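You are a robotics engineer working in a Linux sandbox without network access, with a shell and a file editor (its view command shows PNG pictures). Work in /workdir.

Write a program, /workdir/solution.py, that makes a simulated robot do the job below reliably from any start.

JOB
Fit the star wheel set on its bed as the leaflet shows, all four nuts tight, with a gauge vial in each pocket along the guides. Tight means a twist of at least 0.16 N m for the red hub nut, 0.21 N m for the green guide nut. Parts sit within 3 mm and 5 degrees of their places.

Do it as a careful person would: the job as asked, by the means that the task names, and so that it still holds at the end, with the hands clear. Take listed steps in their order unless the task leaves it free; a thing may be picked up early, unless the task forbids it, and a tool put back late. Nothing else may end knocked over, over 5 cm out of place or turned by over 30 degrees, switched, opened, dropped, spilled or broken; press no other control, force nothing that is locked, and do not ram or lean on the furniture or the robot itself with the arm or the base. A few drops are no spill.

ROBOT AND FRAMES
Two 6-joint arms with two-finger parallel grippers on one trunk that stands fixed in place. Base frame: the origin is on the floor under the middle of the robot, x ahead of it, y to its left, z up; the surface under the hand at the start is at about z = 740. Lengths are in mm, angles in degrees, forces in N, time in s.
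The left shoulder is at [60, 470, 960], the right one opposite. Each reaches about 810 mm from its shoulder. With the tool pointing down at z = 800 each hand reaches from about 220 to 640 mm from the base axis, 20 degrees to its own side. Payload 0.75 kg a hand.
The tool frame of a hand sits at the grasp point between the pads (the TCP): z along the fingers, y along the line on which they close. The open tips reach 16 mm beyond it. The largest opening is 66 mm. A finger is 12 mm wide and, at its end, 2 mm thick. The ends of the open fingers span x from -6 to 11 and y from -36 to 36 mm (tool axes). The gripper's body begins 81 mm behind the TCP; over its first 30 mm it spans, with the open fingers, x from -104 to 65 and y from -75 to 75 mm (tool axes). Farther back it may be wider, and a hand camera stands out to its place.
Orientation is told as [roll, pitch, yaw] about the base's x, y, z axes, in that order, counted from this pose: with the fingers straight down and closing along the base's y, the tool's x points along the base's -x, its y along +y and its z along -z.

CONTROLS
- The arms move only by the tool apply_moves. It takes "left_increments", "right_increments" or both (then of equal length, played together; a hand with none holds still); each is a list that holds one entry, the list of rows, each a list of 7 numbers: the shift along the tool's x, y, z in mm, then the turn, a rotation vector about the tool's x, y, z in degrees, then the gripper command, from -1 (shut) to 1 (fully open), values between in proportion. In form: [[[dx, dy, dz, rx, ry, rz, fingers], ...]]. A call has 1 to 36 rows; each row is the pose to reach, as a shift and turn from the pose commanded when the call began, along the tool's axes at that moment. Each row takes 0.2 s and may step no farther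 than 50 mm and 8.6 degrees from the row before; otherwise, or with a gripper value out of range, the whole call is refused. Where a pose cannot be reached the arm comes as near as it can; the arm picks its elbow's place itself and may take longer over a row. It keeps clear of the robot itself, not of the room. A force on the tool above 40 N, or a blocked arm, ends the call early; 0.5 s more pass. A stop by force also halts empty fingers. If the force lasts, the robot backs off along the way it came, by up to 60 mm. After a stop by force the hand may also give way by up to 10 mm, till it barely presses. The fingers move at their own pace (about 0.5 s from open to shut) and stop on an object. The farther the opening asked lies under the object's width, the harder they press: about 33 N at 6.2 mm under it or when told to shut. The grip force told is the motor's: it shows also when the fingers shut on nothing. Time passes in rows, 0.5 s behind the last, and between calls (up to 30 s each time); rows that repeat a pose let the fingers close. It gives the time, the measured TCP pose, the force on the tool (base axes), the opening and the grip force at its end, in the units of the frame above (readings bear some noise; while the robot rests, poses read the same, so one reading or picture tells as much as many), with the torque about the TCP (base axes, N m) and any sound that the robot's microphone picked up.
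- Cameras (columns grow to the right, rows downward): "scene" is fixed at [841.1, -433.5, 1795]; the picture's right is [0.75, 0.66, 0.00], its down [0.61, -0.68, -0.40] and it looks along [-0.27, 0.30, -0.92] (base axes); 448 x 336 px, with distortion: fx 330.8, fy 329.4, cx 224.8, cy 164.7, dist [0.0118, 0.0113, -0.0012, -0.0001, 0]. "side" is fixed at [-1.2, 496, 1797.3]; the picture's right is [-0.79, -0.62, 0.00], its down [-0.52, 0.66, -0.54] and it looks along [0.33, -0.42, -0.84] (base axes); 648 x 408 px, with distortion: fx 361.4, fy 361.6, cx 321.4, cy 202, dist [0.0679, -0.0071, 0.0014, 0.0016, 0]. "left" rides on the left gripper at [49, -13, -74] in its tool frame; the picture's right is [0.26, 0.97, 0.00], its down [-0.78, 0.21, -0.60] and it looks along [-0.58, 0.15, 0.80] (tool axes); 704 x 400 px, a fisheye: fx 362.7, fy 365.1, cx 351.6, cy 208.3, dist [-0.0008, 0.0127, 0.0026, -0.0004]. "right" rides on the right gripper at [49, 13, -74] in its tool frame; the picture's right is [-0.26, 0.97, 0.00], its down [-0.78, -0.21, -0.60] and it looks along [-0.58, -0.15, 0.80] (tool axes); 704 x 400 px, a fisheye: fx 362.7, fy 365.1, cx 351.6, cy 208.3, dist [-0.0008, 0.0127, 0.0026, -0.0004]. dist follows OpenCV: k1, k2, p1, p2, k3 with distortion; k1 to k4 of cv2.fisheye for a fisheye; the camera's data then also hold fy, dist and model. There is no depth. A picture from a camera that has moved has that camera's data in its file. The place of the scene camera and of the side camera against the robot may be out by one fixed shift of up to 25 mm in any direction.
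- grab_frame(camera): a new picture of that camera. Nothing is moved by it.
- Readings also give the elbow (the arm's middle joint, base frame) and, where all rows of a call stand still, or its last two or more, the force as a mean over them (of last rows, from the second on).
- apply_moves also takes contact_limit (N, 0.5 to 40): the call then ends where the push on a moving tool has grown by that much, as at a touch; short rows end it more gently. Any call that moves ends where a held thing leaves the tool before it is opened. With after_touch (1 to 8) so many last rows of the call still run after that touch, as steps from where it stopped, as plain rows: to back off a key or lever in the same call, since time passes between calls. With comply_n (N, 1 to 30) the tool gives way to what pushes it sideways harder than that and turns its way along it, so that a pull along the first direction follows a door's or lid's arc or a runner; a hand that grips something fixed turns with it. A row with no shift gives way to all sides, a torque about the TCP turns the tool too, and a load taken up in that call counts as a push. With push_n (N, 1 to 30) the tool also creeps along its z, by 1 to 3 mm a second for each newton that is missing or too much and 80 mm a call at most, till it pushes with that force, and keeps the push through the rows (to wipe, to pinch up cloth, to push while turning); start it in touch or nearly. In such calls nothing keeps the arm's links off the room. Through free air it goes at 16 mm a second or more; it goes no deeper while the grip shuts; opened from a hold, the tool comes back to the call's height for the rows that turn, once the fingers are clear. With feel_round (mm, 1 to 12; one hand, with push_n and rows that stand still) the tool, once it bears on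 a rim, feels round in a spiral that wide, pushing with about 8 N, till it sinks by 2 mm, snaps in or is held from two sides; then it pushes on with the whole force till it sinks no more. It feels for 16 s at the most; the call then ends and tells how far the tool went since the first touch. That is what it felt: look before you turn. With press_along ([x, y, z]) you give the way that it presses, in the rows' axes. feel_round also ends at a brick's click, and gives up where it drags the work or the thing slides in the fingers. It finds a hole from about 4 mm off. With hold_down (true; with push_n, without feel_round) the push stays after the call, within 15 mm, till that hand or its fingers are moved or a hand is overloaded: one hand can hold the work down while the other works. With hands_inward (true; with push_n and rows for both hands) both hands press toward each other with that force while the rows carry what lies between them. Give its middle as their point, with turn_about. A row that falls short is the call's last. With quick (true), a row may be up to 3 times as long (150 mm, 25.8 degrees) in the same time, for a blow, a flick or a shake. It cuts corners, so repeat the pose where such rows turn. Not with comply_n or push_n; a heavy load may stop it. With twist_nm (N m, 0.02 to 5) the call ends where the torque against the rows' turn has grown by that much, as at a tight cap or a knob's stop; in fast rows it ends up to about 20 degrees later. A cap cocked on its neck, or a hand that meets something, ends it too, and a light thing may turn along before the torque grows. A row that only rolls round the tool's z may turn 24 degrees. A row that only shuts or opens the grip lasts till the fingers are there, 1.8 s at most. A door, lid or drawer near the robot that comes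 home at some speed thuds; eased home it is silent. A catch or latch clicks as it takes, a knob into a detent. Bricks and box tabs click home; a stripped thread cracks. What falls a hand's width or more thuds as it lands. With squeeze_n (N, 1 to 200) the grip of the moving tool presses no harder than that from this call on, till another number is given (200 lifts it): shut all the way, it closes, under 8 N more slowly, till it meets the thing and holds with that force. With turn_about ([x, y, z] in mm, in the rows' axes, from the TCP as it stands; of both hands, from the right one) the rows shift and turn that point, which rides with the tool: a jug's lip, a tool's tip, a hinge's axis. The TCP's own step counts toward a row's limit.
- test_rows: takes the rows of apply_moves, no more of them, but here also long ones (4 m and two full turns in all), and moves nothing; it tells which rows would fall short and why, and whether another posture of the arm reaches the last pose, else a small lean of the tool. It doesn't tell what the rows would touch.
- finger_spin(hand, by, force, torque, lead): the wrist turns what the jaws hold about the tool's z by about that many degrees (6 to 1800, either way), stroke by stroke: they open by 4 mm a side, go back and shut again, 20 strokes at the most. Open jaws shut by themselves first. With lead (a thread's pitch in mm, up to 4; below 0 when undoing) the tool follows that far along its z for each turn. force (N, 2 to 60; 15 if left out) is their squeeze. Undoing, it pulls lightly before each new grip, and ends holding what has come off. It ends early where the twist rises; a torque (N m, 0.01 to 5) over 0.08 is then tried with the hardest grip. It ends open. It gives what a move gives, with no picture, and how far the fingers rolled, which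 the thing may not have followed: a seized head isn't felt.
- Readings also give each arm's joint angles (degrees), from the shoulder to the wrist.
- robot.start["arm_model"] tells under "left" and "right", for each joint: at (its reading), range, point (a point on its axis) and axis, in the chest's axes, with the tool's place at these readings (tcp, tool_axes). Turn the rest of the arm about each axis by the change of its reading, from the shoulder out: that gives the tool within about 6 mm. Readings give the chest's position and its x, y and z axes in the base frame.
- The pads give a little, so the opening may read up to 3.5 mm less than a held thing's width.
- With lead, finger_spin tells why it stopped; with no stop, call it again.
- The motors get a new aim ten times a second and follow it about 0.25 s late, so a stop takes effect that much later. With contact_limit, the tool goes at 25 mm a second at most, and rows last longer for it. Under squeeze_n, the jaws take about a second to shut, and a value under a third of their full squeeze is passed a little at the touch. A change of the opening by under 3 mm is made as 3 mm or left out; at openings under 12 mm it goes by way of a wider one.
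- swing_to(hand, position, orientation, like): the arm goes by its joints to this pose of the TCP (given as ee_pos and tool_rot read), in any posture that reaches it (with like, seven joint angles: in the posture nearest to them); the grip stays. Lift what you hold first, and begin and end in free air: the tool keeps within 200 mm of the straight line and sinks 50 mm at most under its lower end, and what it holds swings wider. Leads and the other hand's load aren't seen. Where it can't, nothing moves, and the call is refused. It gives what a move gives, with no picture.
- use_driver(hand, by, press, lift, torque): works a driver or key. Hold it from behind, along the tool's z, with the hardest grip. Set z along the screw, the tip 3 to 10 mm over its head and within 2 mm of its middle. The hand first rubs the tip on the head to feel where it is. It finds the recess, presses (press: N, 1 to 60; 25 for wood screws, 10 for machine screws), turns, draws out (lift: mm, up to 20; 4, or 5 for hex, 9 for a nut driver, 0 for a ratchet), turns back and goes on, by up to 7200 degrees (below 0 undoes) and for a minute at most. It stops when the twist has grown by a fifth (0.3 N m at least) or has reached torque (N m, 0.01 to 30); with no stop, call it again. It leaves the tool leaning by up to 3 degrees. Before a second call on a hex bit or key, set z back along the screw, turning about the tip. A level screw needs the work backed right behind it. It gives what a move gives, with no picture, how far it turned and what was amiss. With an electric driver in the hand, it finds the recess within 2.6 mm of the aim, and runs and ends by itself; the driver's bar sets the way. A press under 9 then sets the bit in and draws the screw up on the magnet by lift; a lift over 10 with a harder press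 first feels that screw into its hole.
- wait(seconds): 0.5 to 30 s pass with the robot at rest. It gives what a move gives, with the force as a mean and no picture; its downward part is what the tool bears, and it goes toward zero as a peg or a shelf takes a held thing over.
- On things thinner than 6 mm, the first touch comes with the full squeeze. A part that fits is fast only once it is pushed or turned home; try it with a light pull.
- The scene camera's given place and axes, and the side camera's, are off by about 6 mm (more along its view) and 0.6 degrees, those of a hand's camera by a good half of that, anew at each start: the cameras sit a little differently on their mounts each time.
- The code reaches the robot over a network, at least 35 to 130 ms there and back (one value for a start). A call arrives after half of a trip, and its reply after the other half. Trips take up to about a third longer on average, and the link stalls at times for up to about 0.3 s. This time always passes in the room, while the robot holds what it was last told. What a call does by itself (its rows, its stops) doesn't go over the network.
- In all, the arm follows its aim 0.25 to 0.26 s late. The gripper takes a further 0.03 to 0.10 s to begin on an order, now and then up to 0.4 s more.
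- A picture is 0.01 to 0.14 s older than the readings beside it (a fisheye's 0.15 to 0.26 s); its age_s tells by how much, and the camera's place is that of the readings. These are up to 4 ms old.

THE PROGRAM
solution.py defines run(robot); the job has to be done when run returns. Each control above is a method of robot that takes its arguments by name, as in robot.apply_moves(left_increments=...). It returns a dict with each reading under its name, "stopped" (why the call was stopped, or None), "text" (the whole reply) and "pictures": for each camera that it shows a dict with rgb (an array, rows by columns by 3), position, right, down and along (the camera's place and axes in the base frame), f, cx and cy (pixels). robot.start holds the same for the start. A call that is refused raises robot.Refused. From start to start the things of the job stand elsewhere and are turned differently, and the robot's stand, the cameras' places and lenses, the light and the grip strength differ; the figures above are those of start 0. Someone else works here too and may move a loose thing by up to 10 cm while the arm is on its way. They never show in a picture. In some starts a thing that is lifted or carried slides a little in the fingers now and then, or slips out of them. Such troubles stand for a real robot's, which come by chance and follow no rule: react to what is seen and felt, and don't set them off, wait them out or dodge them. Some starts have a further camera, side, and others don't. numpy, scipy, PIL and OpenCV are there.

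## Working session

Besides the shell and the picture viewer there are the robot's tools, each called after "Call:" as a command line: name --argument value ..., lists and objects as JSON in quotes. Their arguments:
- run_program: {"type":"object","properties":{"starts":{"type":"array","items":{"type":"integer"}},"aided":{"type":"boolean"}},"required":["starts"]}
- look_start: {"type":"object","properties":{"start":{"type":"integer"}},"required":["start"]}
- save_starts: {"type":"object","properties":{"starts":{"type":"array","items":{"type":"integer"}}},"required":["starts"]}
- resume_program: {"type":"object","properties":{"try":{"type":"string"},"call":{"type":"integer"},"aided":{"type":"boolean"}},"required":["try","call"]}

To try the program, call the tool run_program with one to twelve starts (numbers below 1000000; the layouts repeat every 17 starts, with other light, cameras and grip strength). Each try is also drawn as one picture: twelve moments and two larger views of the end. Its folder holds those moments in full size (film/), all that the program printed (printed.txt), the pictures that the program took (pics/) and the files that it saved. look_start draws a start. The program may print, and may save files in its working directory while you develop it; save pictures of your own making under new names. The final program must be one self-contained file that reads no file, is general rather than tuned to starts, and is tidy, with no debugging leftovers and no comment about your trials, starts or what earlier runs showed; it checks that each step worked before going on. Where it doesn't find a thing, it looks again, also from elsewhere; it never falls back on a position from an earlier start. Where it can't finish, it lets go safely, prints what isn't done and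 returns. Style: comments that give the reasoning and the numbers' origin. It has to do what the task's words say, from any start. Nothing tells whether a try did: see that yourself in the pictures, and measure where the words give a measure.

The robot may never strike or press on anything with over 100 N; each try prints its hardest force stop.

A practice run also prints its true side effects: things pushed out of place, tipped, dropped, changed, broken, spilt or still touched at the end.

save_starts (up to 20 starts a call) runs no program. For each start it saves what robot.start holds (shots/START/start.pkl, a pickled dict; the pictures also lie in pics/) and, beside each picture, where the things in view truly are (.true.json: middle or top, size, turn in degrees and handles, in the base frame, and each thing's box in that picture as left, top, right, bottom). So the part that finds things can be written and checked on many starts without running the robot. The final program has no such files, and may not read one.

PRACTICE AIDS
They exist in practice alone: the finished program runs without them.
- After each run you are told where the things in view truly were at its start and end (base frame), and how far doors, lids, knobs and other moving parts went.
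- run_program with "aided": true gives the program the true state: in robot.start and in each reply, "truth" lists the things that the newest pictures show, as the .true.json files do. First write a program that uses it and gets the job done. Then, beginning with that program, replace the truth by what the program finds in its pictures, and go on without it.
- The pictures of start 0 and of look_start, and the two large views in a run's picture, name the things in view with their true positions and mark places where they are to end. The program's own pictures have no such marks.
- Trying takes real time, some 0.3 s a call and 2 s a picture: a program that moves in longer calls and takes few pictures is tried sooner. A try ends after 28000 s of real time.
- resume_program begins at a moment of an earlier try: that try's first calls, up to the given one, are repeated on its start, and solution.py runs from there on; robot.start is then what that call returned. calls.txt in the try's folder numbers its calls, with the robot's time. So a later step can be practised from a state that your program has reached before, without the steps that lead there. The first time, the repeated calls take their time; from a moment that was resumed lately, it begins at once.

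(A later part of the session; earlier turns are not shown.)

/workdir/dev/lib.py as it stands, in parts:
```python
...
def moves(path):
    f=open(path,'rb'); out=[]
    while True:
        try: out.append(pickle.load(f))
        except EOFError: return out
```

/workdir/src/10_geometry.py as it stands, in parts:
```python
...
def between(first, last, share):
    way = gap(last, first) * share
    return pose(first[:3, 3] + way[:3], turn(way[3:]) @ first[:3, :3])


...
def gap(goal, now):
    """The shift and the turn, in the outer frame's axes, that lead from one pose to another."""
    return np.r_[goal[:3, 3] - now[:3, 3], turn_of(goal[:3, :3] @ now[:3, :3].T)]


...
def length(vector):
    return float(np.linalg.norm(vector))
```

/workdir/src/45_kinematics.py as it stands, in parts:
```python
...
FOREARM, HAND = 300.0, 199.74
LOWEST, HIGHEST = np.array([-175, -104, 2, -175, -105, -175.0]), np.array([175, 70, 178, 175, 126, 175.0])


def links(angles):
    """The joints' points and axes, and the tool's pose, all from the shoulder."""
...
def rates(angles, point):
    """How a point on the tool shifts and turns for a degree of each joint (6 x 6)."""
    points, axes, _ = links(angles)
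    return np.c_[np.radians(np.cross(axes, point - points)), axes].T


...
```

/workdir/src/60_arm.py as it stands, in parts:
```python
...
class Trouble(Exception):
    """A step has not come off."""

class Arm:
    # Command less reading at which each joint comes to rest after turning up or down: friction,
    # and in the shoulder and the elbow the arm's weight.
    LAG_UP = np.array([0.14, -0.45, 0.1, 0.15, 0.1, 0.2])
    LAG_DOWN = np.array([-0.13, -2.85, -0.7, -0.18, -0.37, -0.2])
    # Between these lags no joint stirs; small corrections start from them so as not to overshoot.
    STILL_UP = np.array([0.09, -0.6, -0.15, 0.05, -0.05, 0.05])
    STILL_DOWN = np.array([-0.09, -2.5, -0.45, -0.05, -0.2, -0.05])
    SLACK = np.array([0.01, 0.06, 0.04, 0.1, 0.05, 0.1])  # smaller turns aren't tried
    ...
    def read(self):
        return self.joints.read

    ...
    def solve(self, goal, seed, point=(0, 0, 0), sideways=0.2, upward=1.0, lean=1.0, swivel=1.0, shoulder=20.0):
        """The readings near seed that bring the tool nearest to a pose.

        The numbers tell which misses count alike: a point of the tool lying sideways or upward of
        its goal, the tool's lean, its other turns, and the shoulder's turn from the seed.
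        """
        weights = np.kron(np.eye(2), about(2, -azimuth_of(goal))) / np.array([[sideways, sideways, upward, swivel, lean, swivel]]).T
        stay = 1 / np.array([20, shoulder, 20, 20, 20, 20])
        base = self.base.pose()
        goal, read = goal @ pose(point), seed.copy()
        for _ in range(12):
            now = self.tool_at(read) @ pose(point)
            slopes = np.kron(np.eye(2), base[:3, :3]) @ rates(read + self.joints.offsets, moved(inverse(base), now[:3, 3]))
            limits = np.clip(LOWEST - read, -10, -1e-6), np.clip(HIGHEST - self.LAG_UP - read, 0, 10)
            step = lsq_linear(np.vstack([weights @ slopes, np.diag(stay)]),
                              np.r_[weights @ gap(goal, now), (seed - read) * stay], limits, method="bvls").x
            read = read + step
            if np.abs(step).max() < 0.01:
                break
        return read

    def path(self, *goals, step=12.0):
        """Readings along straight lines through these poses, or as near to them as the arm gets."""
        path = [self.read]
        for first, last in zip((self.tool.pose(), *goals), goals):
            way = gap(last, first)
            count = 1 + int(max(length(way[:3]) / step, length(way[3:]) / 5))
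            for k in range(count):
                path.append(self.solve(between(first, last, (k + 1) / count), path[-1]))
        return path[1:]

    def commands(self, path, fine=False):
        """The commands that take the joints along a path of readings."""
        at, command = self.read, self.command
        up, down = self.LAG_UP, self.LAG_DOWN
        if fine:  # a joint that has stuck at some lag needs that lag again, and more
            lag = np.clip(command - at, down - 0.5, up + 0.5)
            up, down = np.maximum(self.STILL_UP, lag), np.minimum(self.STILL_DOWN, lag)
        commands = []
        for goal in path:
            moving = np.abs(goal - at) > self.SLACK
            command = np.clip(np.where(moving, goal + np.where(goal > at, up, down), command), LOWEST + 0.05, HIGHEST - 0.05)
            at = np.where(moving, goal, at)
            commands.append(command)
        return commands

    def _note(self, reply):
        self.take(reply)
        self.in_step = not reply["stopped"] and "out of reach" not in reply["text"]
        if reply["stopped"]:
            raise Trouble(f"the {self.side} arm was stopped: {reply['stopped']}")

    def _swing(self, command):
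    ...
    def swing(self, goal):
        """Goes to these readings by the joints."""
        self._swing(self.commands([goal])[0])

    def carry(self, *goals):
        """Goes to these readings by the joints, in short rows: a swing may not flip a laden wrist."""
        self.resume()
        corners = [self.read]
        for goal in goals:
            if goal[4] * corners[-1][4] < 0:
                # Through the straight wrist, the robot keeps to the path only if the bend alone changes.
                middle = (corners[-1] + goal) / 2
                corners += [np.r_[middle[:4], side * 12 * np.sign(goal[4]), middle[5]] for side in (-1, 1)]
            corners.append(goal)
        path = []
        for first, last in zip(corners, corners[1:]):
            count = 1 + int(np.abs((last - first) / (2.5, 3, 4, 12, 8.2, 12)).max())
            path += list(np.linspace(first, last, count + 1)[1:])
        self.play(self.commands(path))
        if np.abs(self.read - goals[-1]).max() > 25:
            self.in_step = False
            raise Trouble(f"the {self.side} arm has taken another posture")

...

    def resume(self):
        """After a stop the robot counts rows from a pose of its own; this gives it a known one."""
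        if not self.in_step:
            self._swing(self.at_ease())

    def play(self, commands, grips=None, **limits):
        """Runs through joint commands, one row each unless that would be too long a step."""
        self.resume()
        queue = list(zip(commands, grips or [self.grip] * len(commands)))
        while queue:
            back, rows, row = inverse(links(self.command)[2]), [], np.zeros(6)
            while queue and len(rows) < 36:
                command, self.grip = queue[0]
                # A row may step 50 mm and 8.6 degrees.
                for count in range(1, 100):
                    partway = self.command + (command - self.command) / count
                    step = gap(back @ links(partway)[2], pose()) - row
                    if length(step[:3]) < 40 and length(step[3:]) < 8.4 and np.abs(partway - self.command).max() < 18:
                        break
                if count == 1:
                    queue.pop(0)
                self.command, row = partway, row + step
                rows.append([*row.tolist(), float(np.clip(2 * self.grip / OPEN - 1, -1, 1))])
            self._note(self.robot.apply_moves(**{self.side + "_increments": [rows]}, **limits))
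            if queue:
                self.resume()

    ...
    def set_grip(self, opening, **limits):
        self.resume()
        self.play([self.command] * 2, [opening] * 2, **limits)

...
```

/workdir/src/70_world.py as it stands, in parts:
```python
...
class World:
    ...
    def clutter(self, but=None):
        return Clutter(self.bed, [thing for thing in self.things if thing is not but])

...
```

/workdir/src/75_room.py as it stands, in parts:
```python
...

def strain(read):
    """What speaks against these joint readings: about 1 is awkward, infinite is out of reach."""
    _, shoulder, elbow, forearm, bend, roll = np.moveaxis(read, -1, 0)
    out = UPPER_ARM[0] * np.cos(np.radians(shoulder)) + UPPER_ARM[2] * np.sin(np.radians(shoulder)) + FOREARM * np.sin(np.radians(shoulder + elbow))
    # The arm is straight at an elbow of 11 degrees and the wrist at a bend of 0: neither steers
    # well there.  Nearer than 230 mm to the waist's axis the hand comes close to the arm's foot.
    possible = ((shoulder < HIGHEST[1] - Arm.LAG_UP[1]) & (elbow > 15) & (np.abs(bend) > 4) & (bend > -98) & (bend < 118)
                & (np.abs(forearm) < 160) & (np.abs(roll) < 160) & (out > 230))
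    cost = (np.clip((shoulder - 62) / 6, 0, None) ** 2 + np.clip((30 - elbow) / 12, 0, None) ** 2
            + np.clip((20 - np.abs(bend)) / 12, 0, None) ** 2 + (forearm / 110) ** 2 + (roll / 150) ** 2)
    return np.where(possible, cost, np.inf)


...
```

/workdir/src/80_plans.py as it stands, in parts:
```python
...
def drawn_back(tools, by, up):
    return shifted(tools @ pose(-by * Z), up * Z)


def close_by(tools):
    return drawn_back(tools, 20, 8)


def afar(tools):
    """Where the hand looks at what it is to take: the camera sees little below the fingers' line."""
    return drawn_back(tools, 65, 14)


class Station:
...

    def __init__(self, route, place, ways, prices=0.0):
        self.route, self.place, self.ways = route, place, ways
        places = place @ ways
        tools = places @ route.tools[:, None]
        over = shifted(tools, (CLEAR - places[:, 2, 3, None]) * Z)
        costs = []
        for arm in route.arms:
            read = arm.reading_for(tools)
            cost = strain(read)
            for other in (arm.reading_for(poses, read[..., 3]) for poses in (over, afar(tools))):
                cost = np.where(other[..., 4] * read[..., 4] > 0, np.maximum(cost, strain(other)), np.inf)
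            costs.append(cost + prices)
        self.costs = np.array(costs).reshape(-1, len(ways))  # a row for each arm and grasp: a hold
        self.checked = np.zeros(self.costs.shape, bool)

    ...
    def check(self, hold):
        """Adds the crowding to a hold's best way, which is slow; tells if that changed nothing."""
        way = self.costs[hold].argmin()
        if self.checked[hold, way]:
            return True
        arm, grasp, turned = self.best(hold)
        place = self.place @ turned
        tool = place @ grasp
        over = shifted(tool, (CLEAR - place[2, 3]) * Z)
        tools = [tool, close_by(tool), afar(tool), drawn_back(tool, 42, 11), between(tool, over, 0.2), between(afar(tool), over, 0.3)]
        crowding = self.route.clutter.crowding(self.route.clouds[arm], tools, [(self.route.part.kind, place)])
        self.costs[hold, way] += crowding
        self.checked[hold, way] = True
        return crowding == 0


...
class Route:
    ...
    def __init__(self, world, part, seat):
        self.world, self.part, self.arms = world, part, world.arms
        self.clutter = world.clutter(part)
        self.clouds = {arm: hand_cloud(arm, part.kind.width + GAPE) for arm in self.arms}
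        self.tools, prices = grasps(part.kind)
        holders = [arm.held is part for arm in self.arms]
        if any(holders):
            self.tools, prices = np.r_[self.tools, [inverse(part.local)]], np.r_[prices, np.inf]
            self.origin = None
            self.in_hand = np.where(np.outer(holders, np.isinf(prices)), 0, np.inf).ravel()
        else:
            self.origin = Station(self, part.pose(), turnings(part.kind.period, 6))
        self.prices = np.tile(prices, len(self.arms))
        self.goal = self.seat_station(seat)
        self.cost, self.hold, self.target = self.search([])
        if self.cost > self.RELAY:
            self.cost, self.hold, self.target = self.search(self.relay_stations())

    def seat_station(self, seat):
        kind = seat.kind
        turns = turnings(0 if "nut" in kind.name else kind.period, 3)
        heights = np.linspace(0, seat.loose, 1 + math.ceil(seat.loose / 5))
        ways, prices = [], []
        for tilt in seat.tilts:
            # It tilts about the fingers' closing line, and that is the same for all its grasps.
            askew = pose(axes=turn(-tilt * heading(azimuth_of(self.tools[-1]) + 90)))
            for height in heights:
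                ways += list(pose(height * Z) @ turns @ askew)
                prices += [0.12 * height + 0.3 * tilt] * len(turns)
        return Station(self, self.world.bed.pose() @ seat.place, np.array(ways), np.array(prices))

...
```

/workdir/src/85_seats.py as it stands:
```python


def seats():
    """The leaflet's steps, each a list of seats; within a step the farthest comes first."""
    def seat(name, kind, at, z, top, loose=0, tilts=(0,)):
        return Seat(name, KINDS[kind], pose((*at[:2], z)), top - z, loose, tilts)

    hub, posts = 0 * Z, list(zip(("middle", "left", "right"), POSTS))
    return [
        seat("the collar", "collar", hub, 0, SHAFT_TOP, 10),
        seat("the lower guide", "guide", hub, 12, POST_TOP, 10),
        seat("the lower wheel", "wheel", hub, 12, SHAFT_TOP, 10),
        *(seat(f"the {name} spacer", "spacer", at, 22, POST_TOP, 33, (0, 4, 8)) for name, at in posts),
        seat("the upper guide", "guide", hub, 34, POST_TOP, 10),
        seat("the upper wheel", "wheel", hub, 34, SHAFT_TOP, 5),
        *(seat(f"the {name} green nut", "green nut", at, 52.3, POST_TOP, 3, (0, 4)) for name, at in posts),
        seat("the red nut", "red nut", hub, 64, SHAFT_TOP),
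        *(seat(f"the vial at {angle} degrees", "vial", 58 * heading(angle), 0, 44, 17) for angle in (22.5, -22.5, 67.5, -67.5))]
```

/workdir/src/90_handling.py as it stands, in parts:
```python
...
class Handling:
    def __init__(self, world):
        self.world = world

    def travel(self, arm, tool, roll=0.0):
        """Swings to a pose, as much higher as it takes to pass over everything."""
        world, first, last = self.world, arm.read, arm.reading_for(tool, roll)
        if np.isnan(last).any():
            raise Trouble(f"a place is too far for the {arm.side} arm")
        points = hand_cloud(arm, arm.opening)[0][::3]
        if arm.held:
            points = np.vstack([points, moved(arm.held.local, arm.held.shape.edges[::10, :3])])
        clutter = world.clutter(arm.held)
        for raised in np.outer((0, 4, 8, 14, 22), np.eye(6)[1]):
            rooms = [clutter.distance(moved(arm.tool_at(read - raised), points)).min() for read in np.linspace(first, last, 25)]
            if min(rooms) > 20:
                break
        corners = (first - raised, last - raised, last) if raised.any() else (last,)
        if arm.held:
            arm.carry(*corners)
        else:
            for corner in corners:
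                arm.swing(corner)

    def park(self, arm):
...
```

View /workdir/view/a.png

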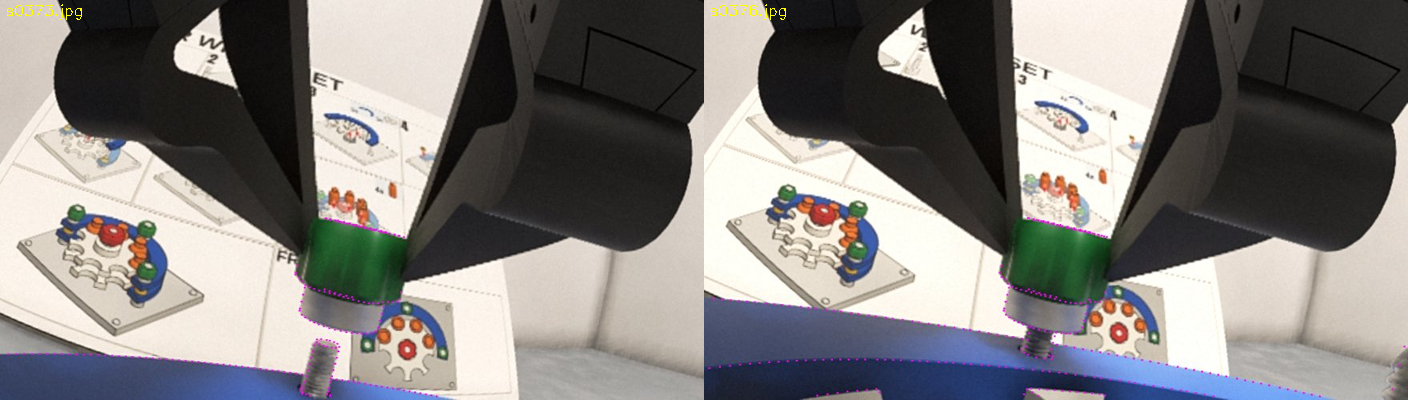

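```bash
cd /workdir && cat runs/029_start2/printed.txt | tail; python -c "
import cv2
im=cv2.imread('runs/029_start2/film/11_506s.png'); print(im.shape)"; cat > dev/t1.py <<'E'
exec(open('dev/lib.py').read())
for q in ([-36.14,68.7,38.63,40.97,11.98,-51.93],[-36.04,66,43,50,10,-62],[-37.44,46.54,68.95,90.74,8.92,-103.21],[-36,66,41,5,22,0],[-36,68.5,36,0,8,0],[-36,68.5,36,0,15,0],[-36,40,90,0,50,0]):
    q=np.array(q); J=rates(q,links(q)[2][:3,3]); J=np.vstack([J[:3]*57.3/1000,J[3:]])  # m/rad
    A=np.linalg.inv(J.T)
    print(q,'force per Nm of each joint',np.linalg.norm(A[:3],axis=0))
E
python dev/t1.py
```

```text
TROUBLE 8 the left arm was stopped: stopped in row 3 (left hand): the force on the tool passed its limit at 56 N (the readings are from after the stop); the commanded pose is now the measured one
(400, 640, 3)
[-36.14  68.7   38.63  40.97  11.98 -51.93] force per Nm of each joint [ 1.7   7.1  13.94 22.99  5.57 23.63]
[-36.04  66.    43.    50.    10.   -62.  ] force per Nm of each joint [ 1.72  6.21 12.06 28.02  4.25 28.57]
[ -37.44   46.54   68.95   90.74    8.92 -103.21] force per Nm of each joint [ 1.89  3.87  6.84 25.13  1.71 25.42]
[-36  66  41   5  22   0] force per Nm of each joint [ 1.71  6.58 12.85  3.82  6.69  4.62]
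[-36.   68.5  36.    0.    8.    0. ] force per Nm of each joint [ 1.69  7.8  15.39 11.22  7.95 11.76]
[-36.   68.5  36.    0.   15.    0. ] force per Nm of each joint [ 1.69  7.8  15.39  5.69  7.95  6.32]
[-36  40  90   0  50   0] force per Nm of each joint [2.14 3.33 5.2  0.   3.4  2.14]
```

View /workdir/runs/029_start2/film/11_506s.png

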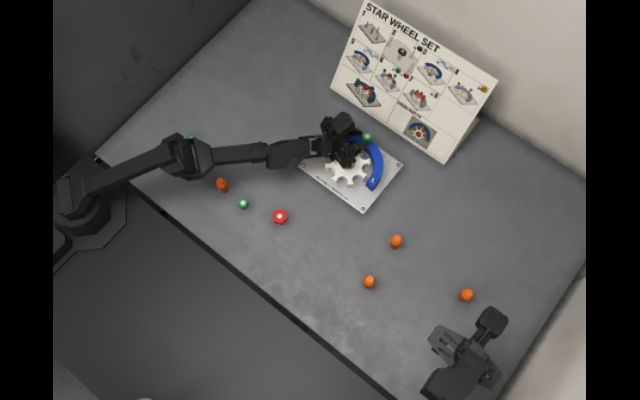

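```bash
cd /workdir && cat > dev/t1.py <<'E'
exec(open('dev/lib.py').read())
a=np.array([-36.14,68.7,38.63,40.97,11.98,-51.93]); b=np.array([-36.04,67.75,41.89,44.66,10.81,-56.94]); print(gap(links(b)[2],links(a)[2]))
import matplotlib; matplotlib.use('Agg'); import matplotlib.pyplot as plt
fig,ax=plt.subplots(2,3,figsize=(15,8)); ax=ax.ravel()
for s,c in zip((0,1,2,3,4,7),'rgbcmk'):
    M=moves(f'runs/029_start{s}/moves.pkl')
    for j in range(6):
        D=[]
        for n,side,q0,q1,cmd,held,f,tq,w,thr in M:
            if thr and abs(f[2])>4 and held: continue
            if abs(q1[j]-q0[j])<1.0: continue
            P,A,T=links(q1); com=P[3]+0.5*HAND*T[:3,2]
            lev=np.cross(com-P[j],-Z)@A[j] if j else np.hypot(*com[:2])
            D.append((lev,cmd[j]-q1[j],np.sign(q1[j]-q0[j]),side=='left'))
        D=np.array(D)
        for sg,m in ((1,'^'),(-1,'v')):
            k=D[:,2]==sg; ax[j].plot(D[k,0],D[k,1],c+m,ms=3,mfc='none' if sg<0 else c)
        ax[j].grid(True); ax[j].set_title(str(j))
ax[1].set_ylim(-4.5,1); ax[2].set_ylim(-2,1.2)
for j in (0,3,4,5): ax[j].set_ylim(-1,1)
plt.tight_layout(); plt.savefig('view/a.png',dpi=90)
E
python dev/t1.py
```

```text
[-4.71  4.03 -9.44 -0.49  1.33  0.42]Traceback (most recent call last):
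  File "/workdir/dev/t1.py", line 3, in <module>
    import matplotlib; matplotlib.use('Agg'); import matplotlib.pyplot as plt
    ^^^^^^^^^^^^^^^^^
ModuleNotFoundError: No module named 'matplotlib'
```

View /workdir/view/a.png

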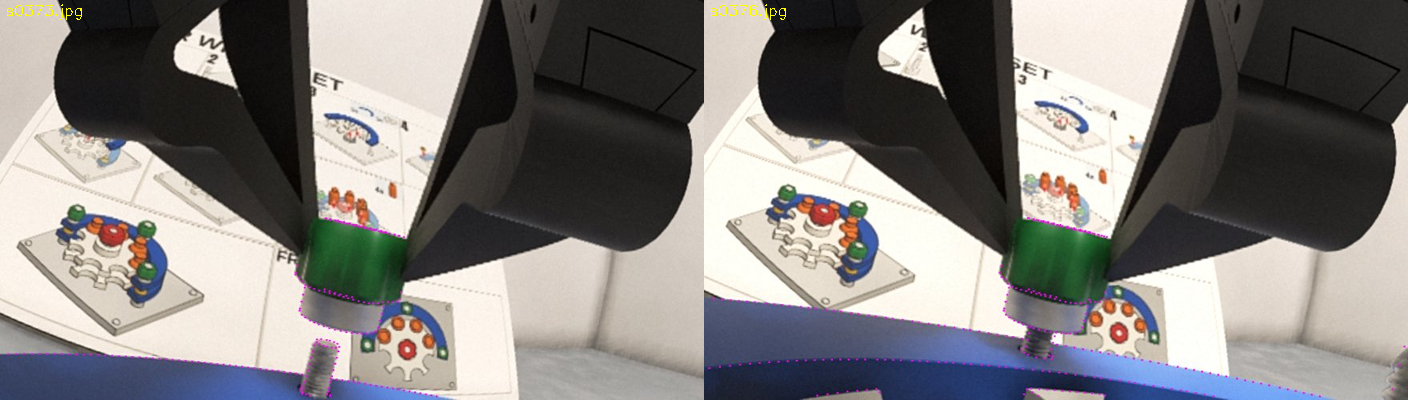

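```bash
cd /workdir && cat > dev/t1.py <<'E'
exec(open('dev/lib.py').read())
from scipy.optimize import least_squares
for j in range(6):
    D=[]
    for s in (0,1,2,3,4,7):
        for n,side,q0,q1,cmd,held,f,tq,w,thr in moves(f'runs/029_start{s}/moves.pkl'):
            if thr and held: continue
            if abs(q1[j]-q0[j])<1.0: continue
            P,A,T=links(q1); com=P[3]+0.5*HAND*T[:3,2]
            lev=np.cross(com-P[j],-Z)@A[j] if j else np.hypot(*com[:2])
            D.append((lev,cmd[j]-q1[j],np.sign(q1[j]-q0[j]),side=='left',s,abs(q1[j]-q0[j])))
    D=np.array(D); print('joint',j)
    for sg in (1,-1):
        K=D[D[:,2]==sg]; edges=np.quantile(K[:,0],np.linspace(0,1,8))
        print('  ',sg,' | '.join('%4.0f: %.2f±%.2f'%(np.median(k[:,0]),np.median(k[:,1]),1.48*np.median(np.abs(k[:,1]-np.median(k[:,1])))) for k in (K[(K[:,0]>=a)&(K[:,0]<=b)] for a,b in zip(edges,edges[1:]))))
        if j in (1,2):
            r=least_squares(lambda p:p[0]+p[1]*(K[:,0]-500)/100-K[:,1],[0,0],loss='cauchy',f_scale=.2); res=-(r.x[0]+r.x[1]*(K[:,0]-500)/100-K[:,1])
            print('      fit',r.x,'by start/side',np.array([[np.median(res[(K[:,4]==s)&(K[:,3]==l)]) for l in (1,0)] for s in (0,1,2,3,4,7)]).ravel(),'small/large',np.median(res[K[:,5]<4]),np.median(res[K[:,5]>12]))
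E
python dev/t1.py
```

```text
joint 0
   1  258: 0.17±0.14 |  261: 0.20±0.12 |  426: 0.19±0.11 |  510: 0.18±0.06 |  554: 0.15±0.07 |  584: 0.17±0.06 |  614: 0.14±0.04
   -1  257: -0.21±0.08 |  260: -0.21±0.17 |  368: -0.16±0.12 |  483: -0.18±0.08 |  545: -0.14±0.06 |  589: -0.18±0.06 |  620: -0.13±0.05
joint 1
   1  324: -0.00±0.16 |  427: -0.12±0.14 |  480: -0.20±0.07 |  540: -0.31±0.10 |  581: -0.29±0.15 |  609: -0.38±0.12 |  643: -0.40±0.19
      fit [-0.22 -0.13] by start/side [-0.01  0.01 -0.02  0.03  0.03 -0.03 -0.07 -0.01 -0.01  0.01 -0.01  0.07] small/large 0.005692236849366428 0.0028999692540999378
   -1  258: -1.44±0.11 |  260: -1.46±0.13 |  429: -2.30±0.28 |  541: -2.91±0.23 |  588: -3.02±0.14 |  602: -3.12±0.11 |  616: -3.16±0.20
      fit [-2.63 -0.48] by start/side [ 0.    0.02  0.05 -0.06 -0.07 -0.    0.04 -0.09  0.12  0.12  0.04 -0.09] small/large 0.033358152385697615 0.005226660790648152
joint 2
   1  206: 0.16±0.29 |  270: 0.12±0.18 |  308: 0.24±0.14 |  310: 0.15±0.11 |  314: 0.18±0.18 |  337: 0.17±0.31 |  349: 0.18±0.28
      fit [ 0.16 -0.01] by start/side [-0.05  0.    0.1  -0.04  0.01 -0.09  0.15 -0.01 -0.03 -0.06  0.08  0.07] small/large -0.2219734924423402 0.029499692752428044
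   -1  176: -0.70±0.15 |  252: -0.78±0.15 |  290: -0.77±0.16 |  315: -0.93±0.28 |  331: -0.83±0.18 |  342: -0.80±0.21 |  367: -0.90±0.58
      fit [-1.02 -0.1 ] by start/side [ 0.07 -0.01 -0.06  0.12 -0.04  0.06 -0.    0.07 -0.12 -0.05 -0.02 -0.19] small/large 0.034206674433841566 -0.0020847356981471554
joint 3
   1  -32: 0.50±0.30 |  -18: 0.43±0.39 |   -3: -0.01±0.24 |    1: -0.13±0.49 |    4: 0.25±0.46 |   22: -0.10±0.60 |   34: -0.01±0.24
   -1  -29: 0.08±0.37 |   -2: -0.11±0.21 |    1: -0.05±0.28 |    4: -0.15±0.34 |   11: -0.12±0.48 |   25: -0.48±0.27 |   40: -0.43±0.21
joint 4
   1   13: 0.23±0.26 |   20: 0.26±0.20 |   24: 0.23±0.18 |   36: 0.17±0.25 |   48: 0.10±0.32 |   69: 0.07±0.38 |   83: 0.06±0.25
   -1  -11: -0.17±0.30 |   18: -0.36±0.21 |   26: -0.37±0.17 |   45: -0.45±0.32 |   62: -0.51±0.25 |   69: -0.56±0.21 |   83: -0.56±0.26
joint 5
   1   -0: 0.17±0.39 |   -0: 0.23±0.35 |   -0: 0.07±0.31 |   -0: 0.10±0.27 |    0: 0.08±0.25 |    0: 0.16±0.32 |    0: 0.16±0.32
   -1   -0: -0.20±0.49 |   -0: -0.24±0.44 |   -0: -0.10±0.56 |    0: -0.13±0.35 |    0: -0.41±0.32 |    0: -0.11±0.26 |    0: -0.14±0.54
```

```bash
cd /workdir && tail -4 runs/029_start3/out.txt | cut -c1-200; cat > dev/t1.py <<'E'
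exec(open('dev/lib.py').read())
for e in moves('runs/029_start3/moves.pkl')[-3:]: print(e[0],e[2],e[3],e[4],e[6],e[7])
E
python dev/t1.py; cat dev/u4.py; cat tools/build.py; for s in 4 7; do grep -v "^   look" runs/029_start$s/out.txt | grep -B3 Traceback | cut -c1-200; done
```

```text
   look 190 spacer* 0.78 n158 x2 [0.4 0.2 1.0 -0.6 -0.7 -0.0]
  hold err [-0.7 -0.3 4.3] [-0.1 5.3 -0.2] w 18.0 truth ([301.0, -1.0, 858.0], [852.0, 864.0], -4.0, 1)
THREAD n190 t238 the middle spacer entry 38.0 l (653,29) L49 a0 h0 t0 c0.9 q[68, 39, 4, 25]
TROUBLE the left arm has taken another posture
187 [-71.14  39.58 110.37 -51.61 -24.7   32.37] [-71.29  39.65 110.4  -52.   -25.03  32.69] [-71.59  39.9  110.89 -49.09 -27.04  29.71] [0.3 0.1 1.7] [ 0.02  0.1  -0.03]
188 [-71.29  39.65 110.4  -52.   -25.03  32.69] [-71.1   23.09 110.16 -91.79 -19.06  75.39] [-71.43  20.95 110.65 -84.5  -19.89  68.02] [-0.2  0.2 -2.5] [ 0.   -0.03  0.11]
191 [-71.09  23.1  110.1  -91.72 -19.01  75.37] [-54.24  42.55  73.68 -66.5   -1.93  59.5 ] [-37.44  60.71  38.23   3.59  32.69  -0.79] [-2.6  1.6  2.9] [ 0.01 -0.07  0.1 ]
exec(open('/workdir/dev/lib.py').read())
def world(n,seed=0):
    W=World(Fake(n)); hub=564.5 if n%17 in (3,5,14) else 614.5
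    W.bed=W.add(KINDS['bed'],upright(hub,30,750,0),(1,1,.3,.05,.05,.3)); seen={}
    for f in glob.glob(f'/workdir/shots/{n}/pics/*.true.json'):
        for t in json.load(open(f))['things']:
            if t['name'] in NAMES: seen[tuple(t['centre'])]=t
    for t in seen.values(): W.add(KINDS[NAMES[t['name']]],tp(t),(1.5,1.5,.3,.1,.1,2))
    rng=np.random.default_rng(seed)
    if seed:
        for a in W.arms: a.joints.offsets=rng.normal(0,1,6)*(1.1,.5,.6,3.2,2,3.5); a.base.local=a.base.local@nudge(rng.normal(0,1,6)*(3,3,2,.3,.3,.1))
    W.mark_area(); return W
def desc(st,hold):
    arm,g,way=st.best(hold); T=st.place@way@g
    return f"{arm.side[0]} ({st.place[0,3]:.0f},{st.place[1,3]:.0f}) L{180-tilt_of(T):.0f} a{wrap(azimuth_of(T)-arm.azimuth_to(T[:3,3])):.0f} h{way[2,3]:.0f} t{tilt_of(way):.0f} c{st.costs[hold].min():.1f} q{np.round(arm.reading_for(T)[1:5]).astype(int).tolist()}"
def dry(n,seed=0,verbose=True):
    W=world(n,seed); legs=0; t0=time.time(); bad=[]
    for seat in seats():
        for k in range(4):
            t=time.time(); R=min((Route(W,p,seat) for p in W.things if p.kind is seat.kind and not p.fitted),key=lambda r:r.cost); p=R.part
            if np.isinf(R.cost): bad.append(seat.name); break
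            legs+=1
            if verbose: print(f'{seat.name[4:]:18s} {R.cost:.1f} p{R.prices[R.hold]:.1f}',desc(R.origin,R.hold),'->',desc(R.target,R.hold),'%.1fs'%(time.time()-t))
            if R.target is R.goal: break
            p.put(None,R.target.place,np.ones(6))
        else: bad.append(seat.name+' loop')
        z=-7.5 if 'nut' in seat.name else 0
        p.put(W.bed,W.bed.pose()@seat.place@pose((0,0,z)),np.ones(6)); p.fitted=True
    print(n,seed,'legs',legs,'bad',bad,'%.0fs'%(time.time()-t0),flush=True)
if __name__=='__main__':
    for a in sys.argv[2:]: dry(int(a.split(':')[0]),int((a+':0').split(':')[1]),sys.argv[1]=='v')
import sys,glob
# build.py [dev files...]: src/*.py followed by the given files -> solution.py
open('/workdir/solution.py','w').write(''.join(open(f).read() for f in sorted(glob.glob('/workdir/src/[0-9]*.py'))+sys.argv[1:]))
checkpoint s3 127
TAKE n127 t172 spacer cost 13.4 p3.6 l (447,-41) L54 a-48 h0 t0 c0.9 q[62, 63, -68, 49] -> l (702,30) L62 a-5 h33 t8 c8.9 q[70, 37, -22, 13]
  hold err [-0.2 -0.4 -1.0] [0.1 2.1 -0.1] w 18.4 truth ([448.0, -40.0, 852.0], [846.0, 858.0], 75.0, 0)
Traceback (most recent call last):
checkpoint s3 130
TAKE n130 t164 spacer cost 20.7 p0.0 r (478,-348) L8 a1 h0 t0 c0.0 q[31, 108, -1, 30] -> r (343,23) L8 a-0 h0 t0 c0.0 q[52, 66, -1, 51]
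  hold err [-0.1 0.3 -0.4] [-0.0 2.5 -0.1] w 18.7 truth ([479.0, -347.0, 856.0], [850.0, 862.0], 172.0, 1)
Traceback (most recent call last):
```

```bash
cd /workdir && cp -r src old/src_029 && python - <<'E'
import re
p='src/60_arm.py'; s=open(p).read()
a=s.index("class Arm:"); b=s.index("    SLACK =")
s=s[:a]+'''def lags(read):
    """Command less reading at which each joint comes to rest after turning down, and after turning up.

    Measured on the arms: a part for bare friction, and one for each 100 mm of the weight's lever.
    """
    points, axes, tool = links(read)
    levers = (np.cross((points[3] + tool[:3, 3]) / 2 - points, -Z) * axes).sum(1) / 100
    return (np.array([[-0.16, -0.23, -0.5, -0.15, -0.25, -0.2], [0.16, 0.43, 0.17, 0.15, 0.3, 0.2]])
            - levers * np.array([[0, 0.48, 0.11, 1.1, 0.4, 0], [0, 0.13, 0, 1.1, 0.3, 0]]))


def spaced(corners, most):
    """The readings from the first corner on through the others, in steps of at most these angles."""
    path = []
    for first, last in zip(corners, corners[1:]):
        path += list(np.linspace(first, last, 2 + int(np.abs((last - first) / most).max()))[1:])
    return path


class Arm:
    SHORT = np.array([0.06, 0.25, 0.28, 0.1, 0.17, 0.15])  # this far short of its lag, no joint stirs
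'''+s[b:]
s=s.replace("np.clip(HIGHEST - self.LAG_UP - read, 0, 10)","np.clip(FARTHEST - read, 0, 10)")
s=s.replace('''                path.append(self.solve(between(first, last, (k + 1) / count), path[-1]))
        return path[1:]
''','''                path.append(self.solve(between(first, last, (k + 1) / count), path[-1]))
        # Stretched out, a short step takes long turns, and the joints would not keep pace.
        return spaced(path, (3, 2, 4, 10, 6, 10))
''')
a=s.index("        at, command = self.read, self.command"); b=s.index("    def _note")
s=s[:a]+'''        at, command, commands = self.read, self.command, []
        for goal in path:
            down, up = lags(goal)
            moving, rising = np.abs(goal - at) > self.SLACK, goal > at
            verge = np.where(rising, up - self.SHORT, down + self.SHORT)
            lag = np.where(rising, up, down)
            if fine:  # not to overshoot; but a joint that has stuck at some lag needs that again
                stuck = np.clip(self.command - self.read, down - 0.5, up + 0.5)
                lag = np.where(rising, np.maximum(verge, stuck), np.minimum(verge, stuck))
            # A shoulder or elbow that turns back would start late, and the hand would dip.
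            late = moving & (np.sign(goal - at) * (at + verge - command) > 0.4)
            if late[1:3].any() and np.abs(goal - at)[1:3].max() > 0.5:
                commands.append(np.where(late, at + verge, command))
            command = np.where(moving, goal + lag, command)
            at = np.where(moving, goal, at)
            commands.append(command)
        return list(np.clip(commands, LOWEST + 0.05, HIGHEST - 0.05))

'''+s[b:]
s=s.replace("self._swing(self.commands([goal])[0])","self._swing(self.commands([goal])[-1])")
a=s.index("    def carry("); b=s.index("    def resume(")
s=s[:a]+'''    def carry(self, goal):
        """Goes to these readings by the joints, in short rows: a swing may not flip a laden wrist."""
        for _ in range(4):
            self.resume()
            corners = [self.read, goal]
            if goal[4] * self.read[4] < 0:
                # Through the straight wrist, the robot keeps to the path only if the bend alone changes.
                middle = (self.read + goal) / 2
                corners[1:1] = [np.r_[middle[:4], side * 12 * np.sign(goal[4]), middle[5]] for side in (-1, 1)]
            self.play(self.commands(spaced(corners, (2.5, 3, 4, 12, 8.2, 12))))
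            if np.abs(self.read - goal).max() < 25 and length(gap(links(goal)[2], links(self.read)[2])[:3]) < 15:
                return
            self.in_step = False
        raise Trouble(f"the {self.side} arm keeps taking another posture")

    def at_ease(self):
        """The command at which no joint is near to stirring."""
        return np.clip(self.read + lags(self.read).mean(0), LOWEST + 0.05, HIGHEST - 0.05)

'''+s[b:]
s=s.replace('''    def play(self, commands, grips=None, **limits):
        """Runs through joint commands, one row each unless that would be too long a step."""
        self.resume()
        queue = list(zip(commands, grips or [self.grip] * len(commands)))
''','''    def play(self, commands, **limits):
        """Runs through joint commands, one row each unless that would be too long a step."""
        queue = list(commands)
''').replace("command, self.grip = queue[0]","command = queue[0]").replace('''        self.play([self.command] * 2, [opening] * 2, **limits)''','''        self.grip = opening
        self.play([self.command] * 2, **limits)''')
open(p,'w').write(s)
p='src/45_kinematics.py'; s=open(p).read()
s=s.replace('''175, 126, 175.0])
''','''175, 126, 175.0])
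FARTHEST = HIGHEST + (0, 0.35, 0, 0, 0, 0)  # as read: stretched out, the arm sags beyond the command
''')
open(p,'w').write(s)
p='src/75_room.py'; s=open(p).read()
s=s.replace('''def strain(read):
    """What speaks against these joint readings: about 1 is awkward, infinite is out of reach."""''','''def strain(read, leeway=0.0):
    """What speaks against these joint readings: about 1 is awkward, infinite is out of reach.

    With leeway the shoulder may fall short by that angle, which costs 2 mm of reach a degree.
    """''').replace("(shoulder < HIGHEST[1] - Arm.LAG_UP[1])","(shoulder < FARTHEST[1] + leeway)")
open(p,'w').write(s)

p='src/80_plans.py'; s=open(p).read()
s=s.replace("def __init__(self, route, place, ways, prices=0.0):\n        self.route, self.place, self.ways = route, place, ways","def __init__(self, route, place, ways, prices=0.0, taking=True):\n        self.route, self.place, self.ways, self.taking = route, place, ways, taking")
s=s.replace("cost = strain(read)\n","cost = strain(read, route.leeway)\n")
s=s.replace("for poses in (over, afar(tools))):","for poses in ([over, afar(tools)] if taking else [over])):")
s=s.replace("np.maximum(cost, strain(other))","np.maximum(cost, strain(other, route.leeway))")
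s=s.replace('''        tools = [tool, close_by(tool), afar(tool), drawn_back(tool, 42, 11), between(tool, over, 0.2), between(afar(tool), over, 0.3)]
        crowding = self.route.clutter.crowding(self.route.clouds[arm], tools, [(self.route.part.kind, place)])
''','''        tools = [tool, between(tool, over, 0.2)]
        if self.taking:
            tools += [close_by(tool), drawn_back(tool, 42, 11), afar(tool), between(afar(tool), over, 0.3)]
        points, margins = self.route.clouds[arm]
        margins = margins * (1 - 0.6 * self.route.leeway)
        crowding = self.route.clutter.crowding((points, margins), tools, [(self.route.part.kind, place)])
''')
s=s.replace('''        if any(holders):
''','''        # A part never sits in the fingers quite as planned, and is not to be put down for that.
        self.leeway = float(any(holders))
        if any(holders):
''')
s=s.replace("np.array(ways), np.array(prices))","np.array(ways), np.array(prices), taking=False)")
open(p,'w').write(s)
p='src/85_seats.py'; s=open(p).read()
s=s.replace("33, (0, 4, 8))","33, (0, 4, 8, 12, 16))").replace("3, (0, 4))","3, (0, 4, 8))")
open(p,'w').write(s)
p='src/90_handling.py'; s=open(p).read()
s=s.replace('''        if arm.held:
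            arm.carry(*corners)
        else:
            for corner in corners:
                arm.swing(corner)
''','''        for corner in corners:
            (arm.carry if arm.held else arm.swing)(corner)
''')
open(p,'w').write(s)
E
sed -i 's/upright(hub,30,750,0)/upright(hub,30,752,0)/' dev/u4.py; (python dev/u4.py q 0:1 1:2 2:3 4:4 6:5 7:6 8:7 9:8 > /tmp/a.txt & python dev/u4.py q 10:9 11:10 12:11 13:12 15:13 16:14 3:15 5:16 > /tmp/b.txt; wait); cat /tmp/a.txt /tmp/b.txt
```

```text
0 1 legs 18 bad [] 11s
1 2 legs 18 bad [] 10s
2 3 legs 18 bad [] 12s
4 4 legs 17 bad [] 9s
6 5 legs 17 bad [] 8s
7 6 legs 19 bad [] 12s
8 7 legs 18 bad [] 13s
9 8 legs 18 bad [] 12s
10 9 legs 18 bad [] 11s
11 10 legs 16 bad [] 7s
12 11 legs 17 bad [] 10s
13 12 legs 16 bad [] 8s
15 13 legs 19 bad [] 13s
16 14 legs 18 bad [] 11s
3 15 legs 17 bad [] 6s
5 16 legs 16 bad [] 6s
```

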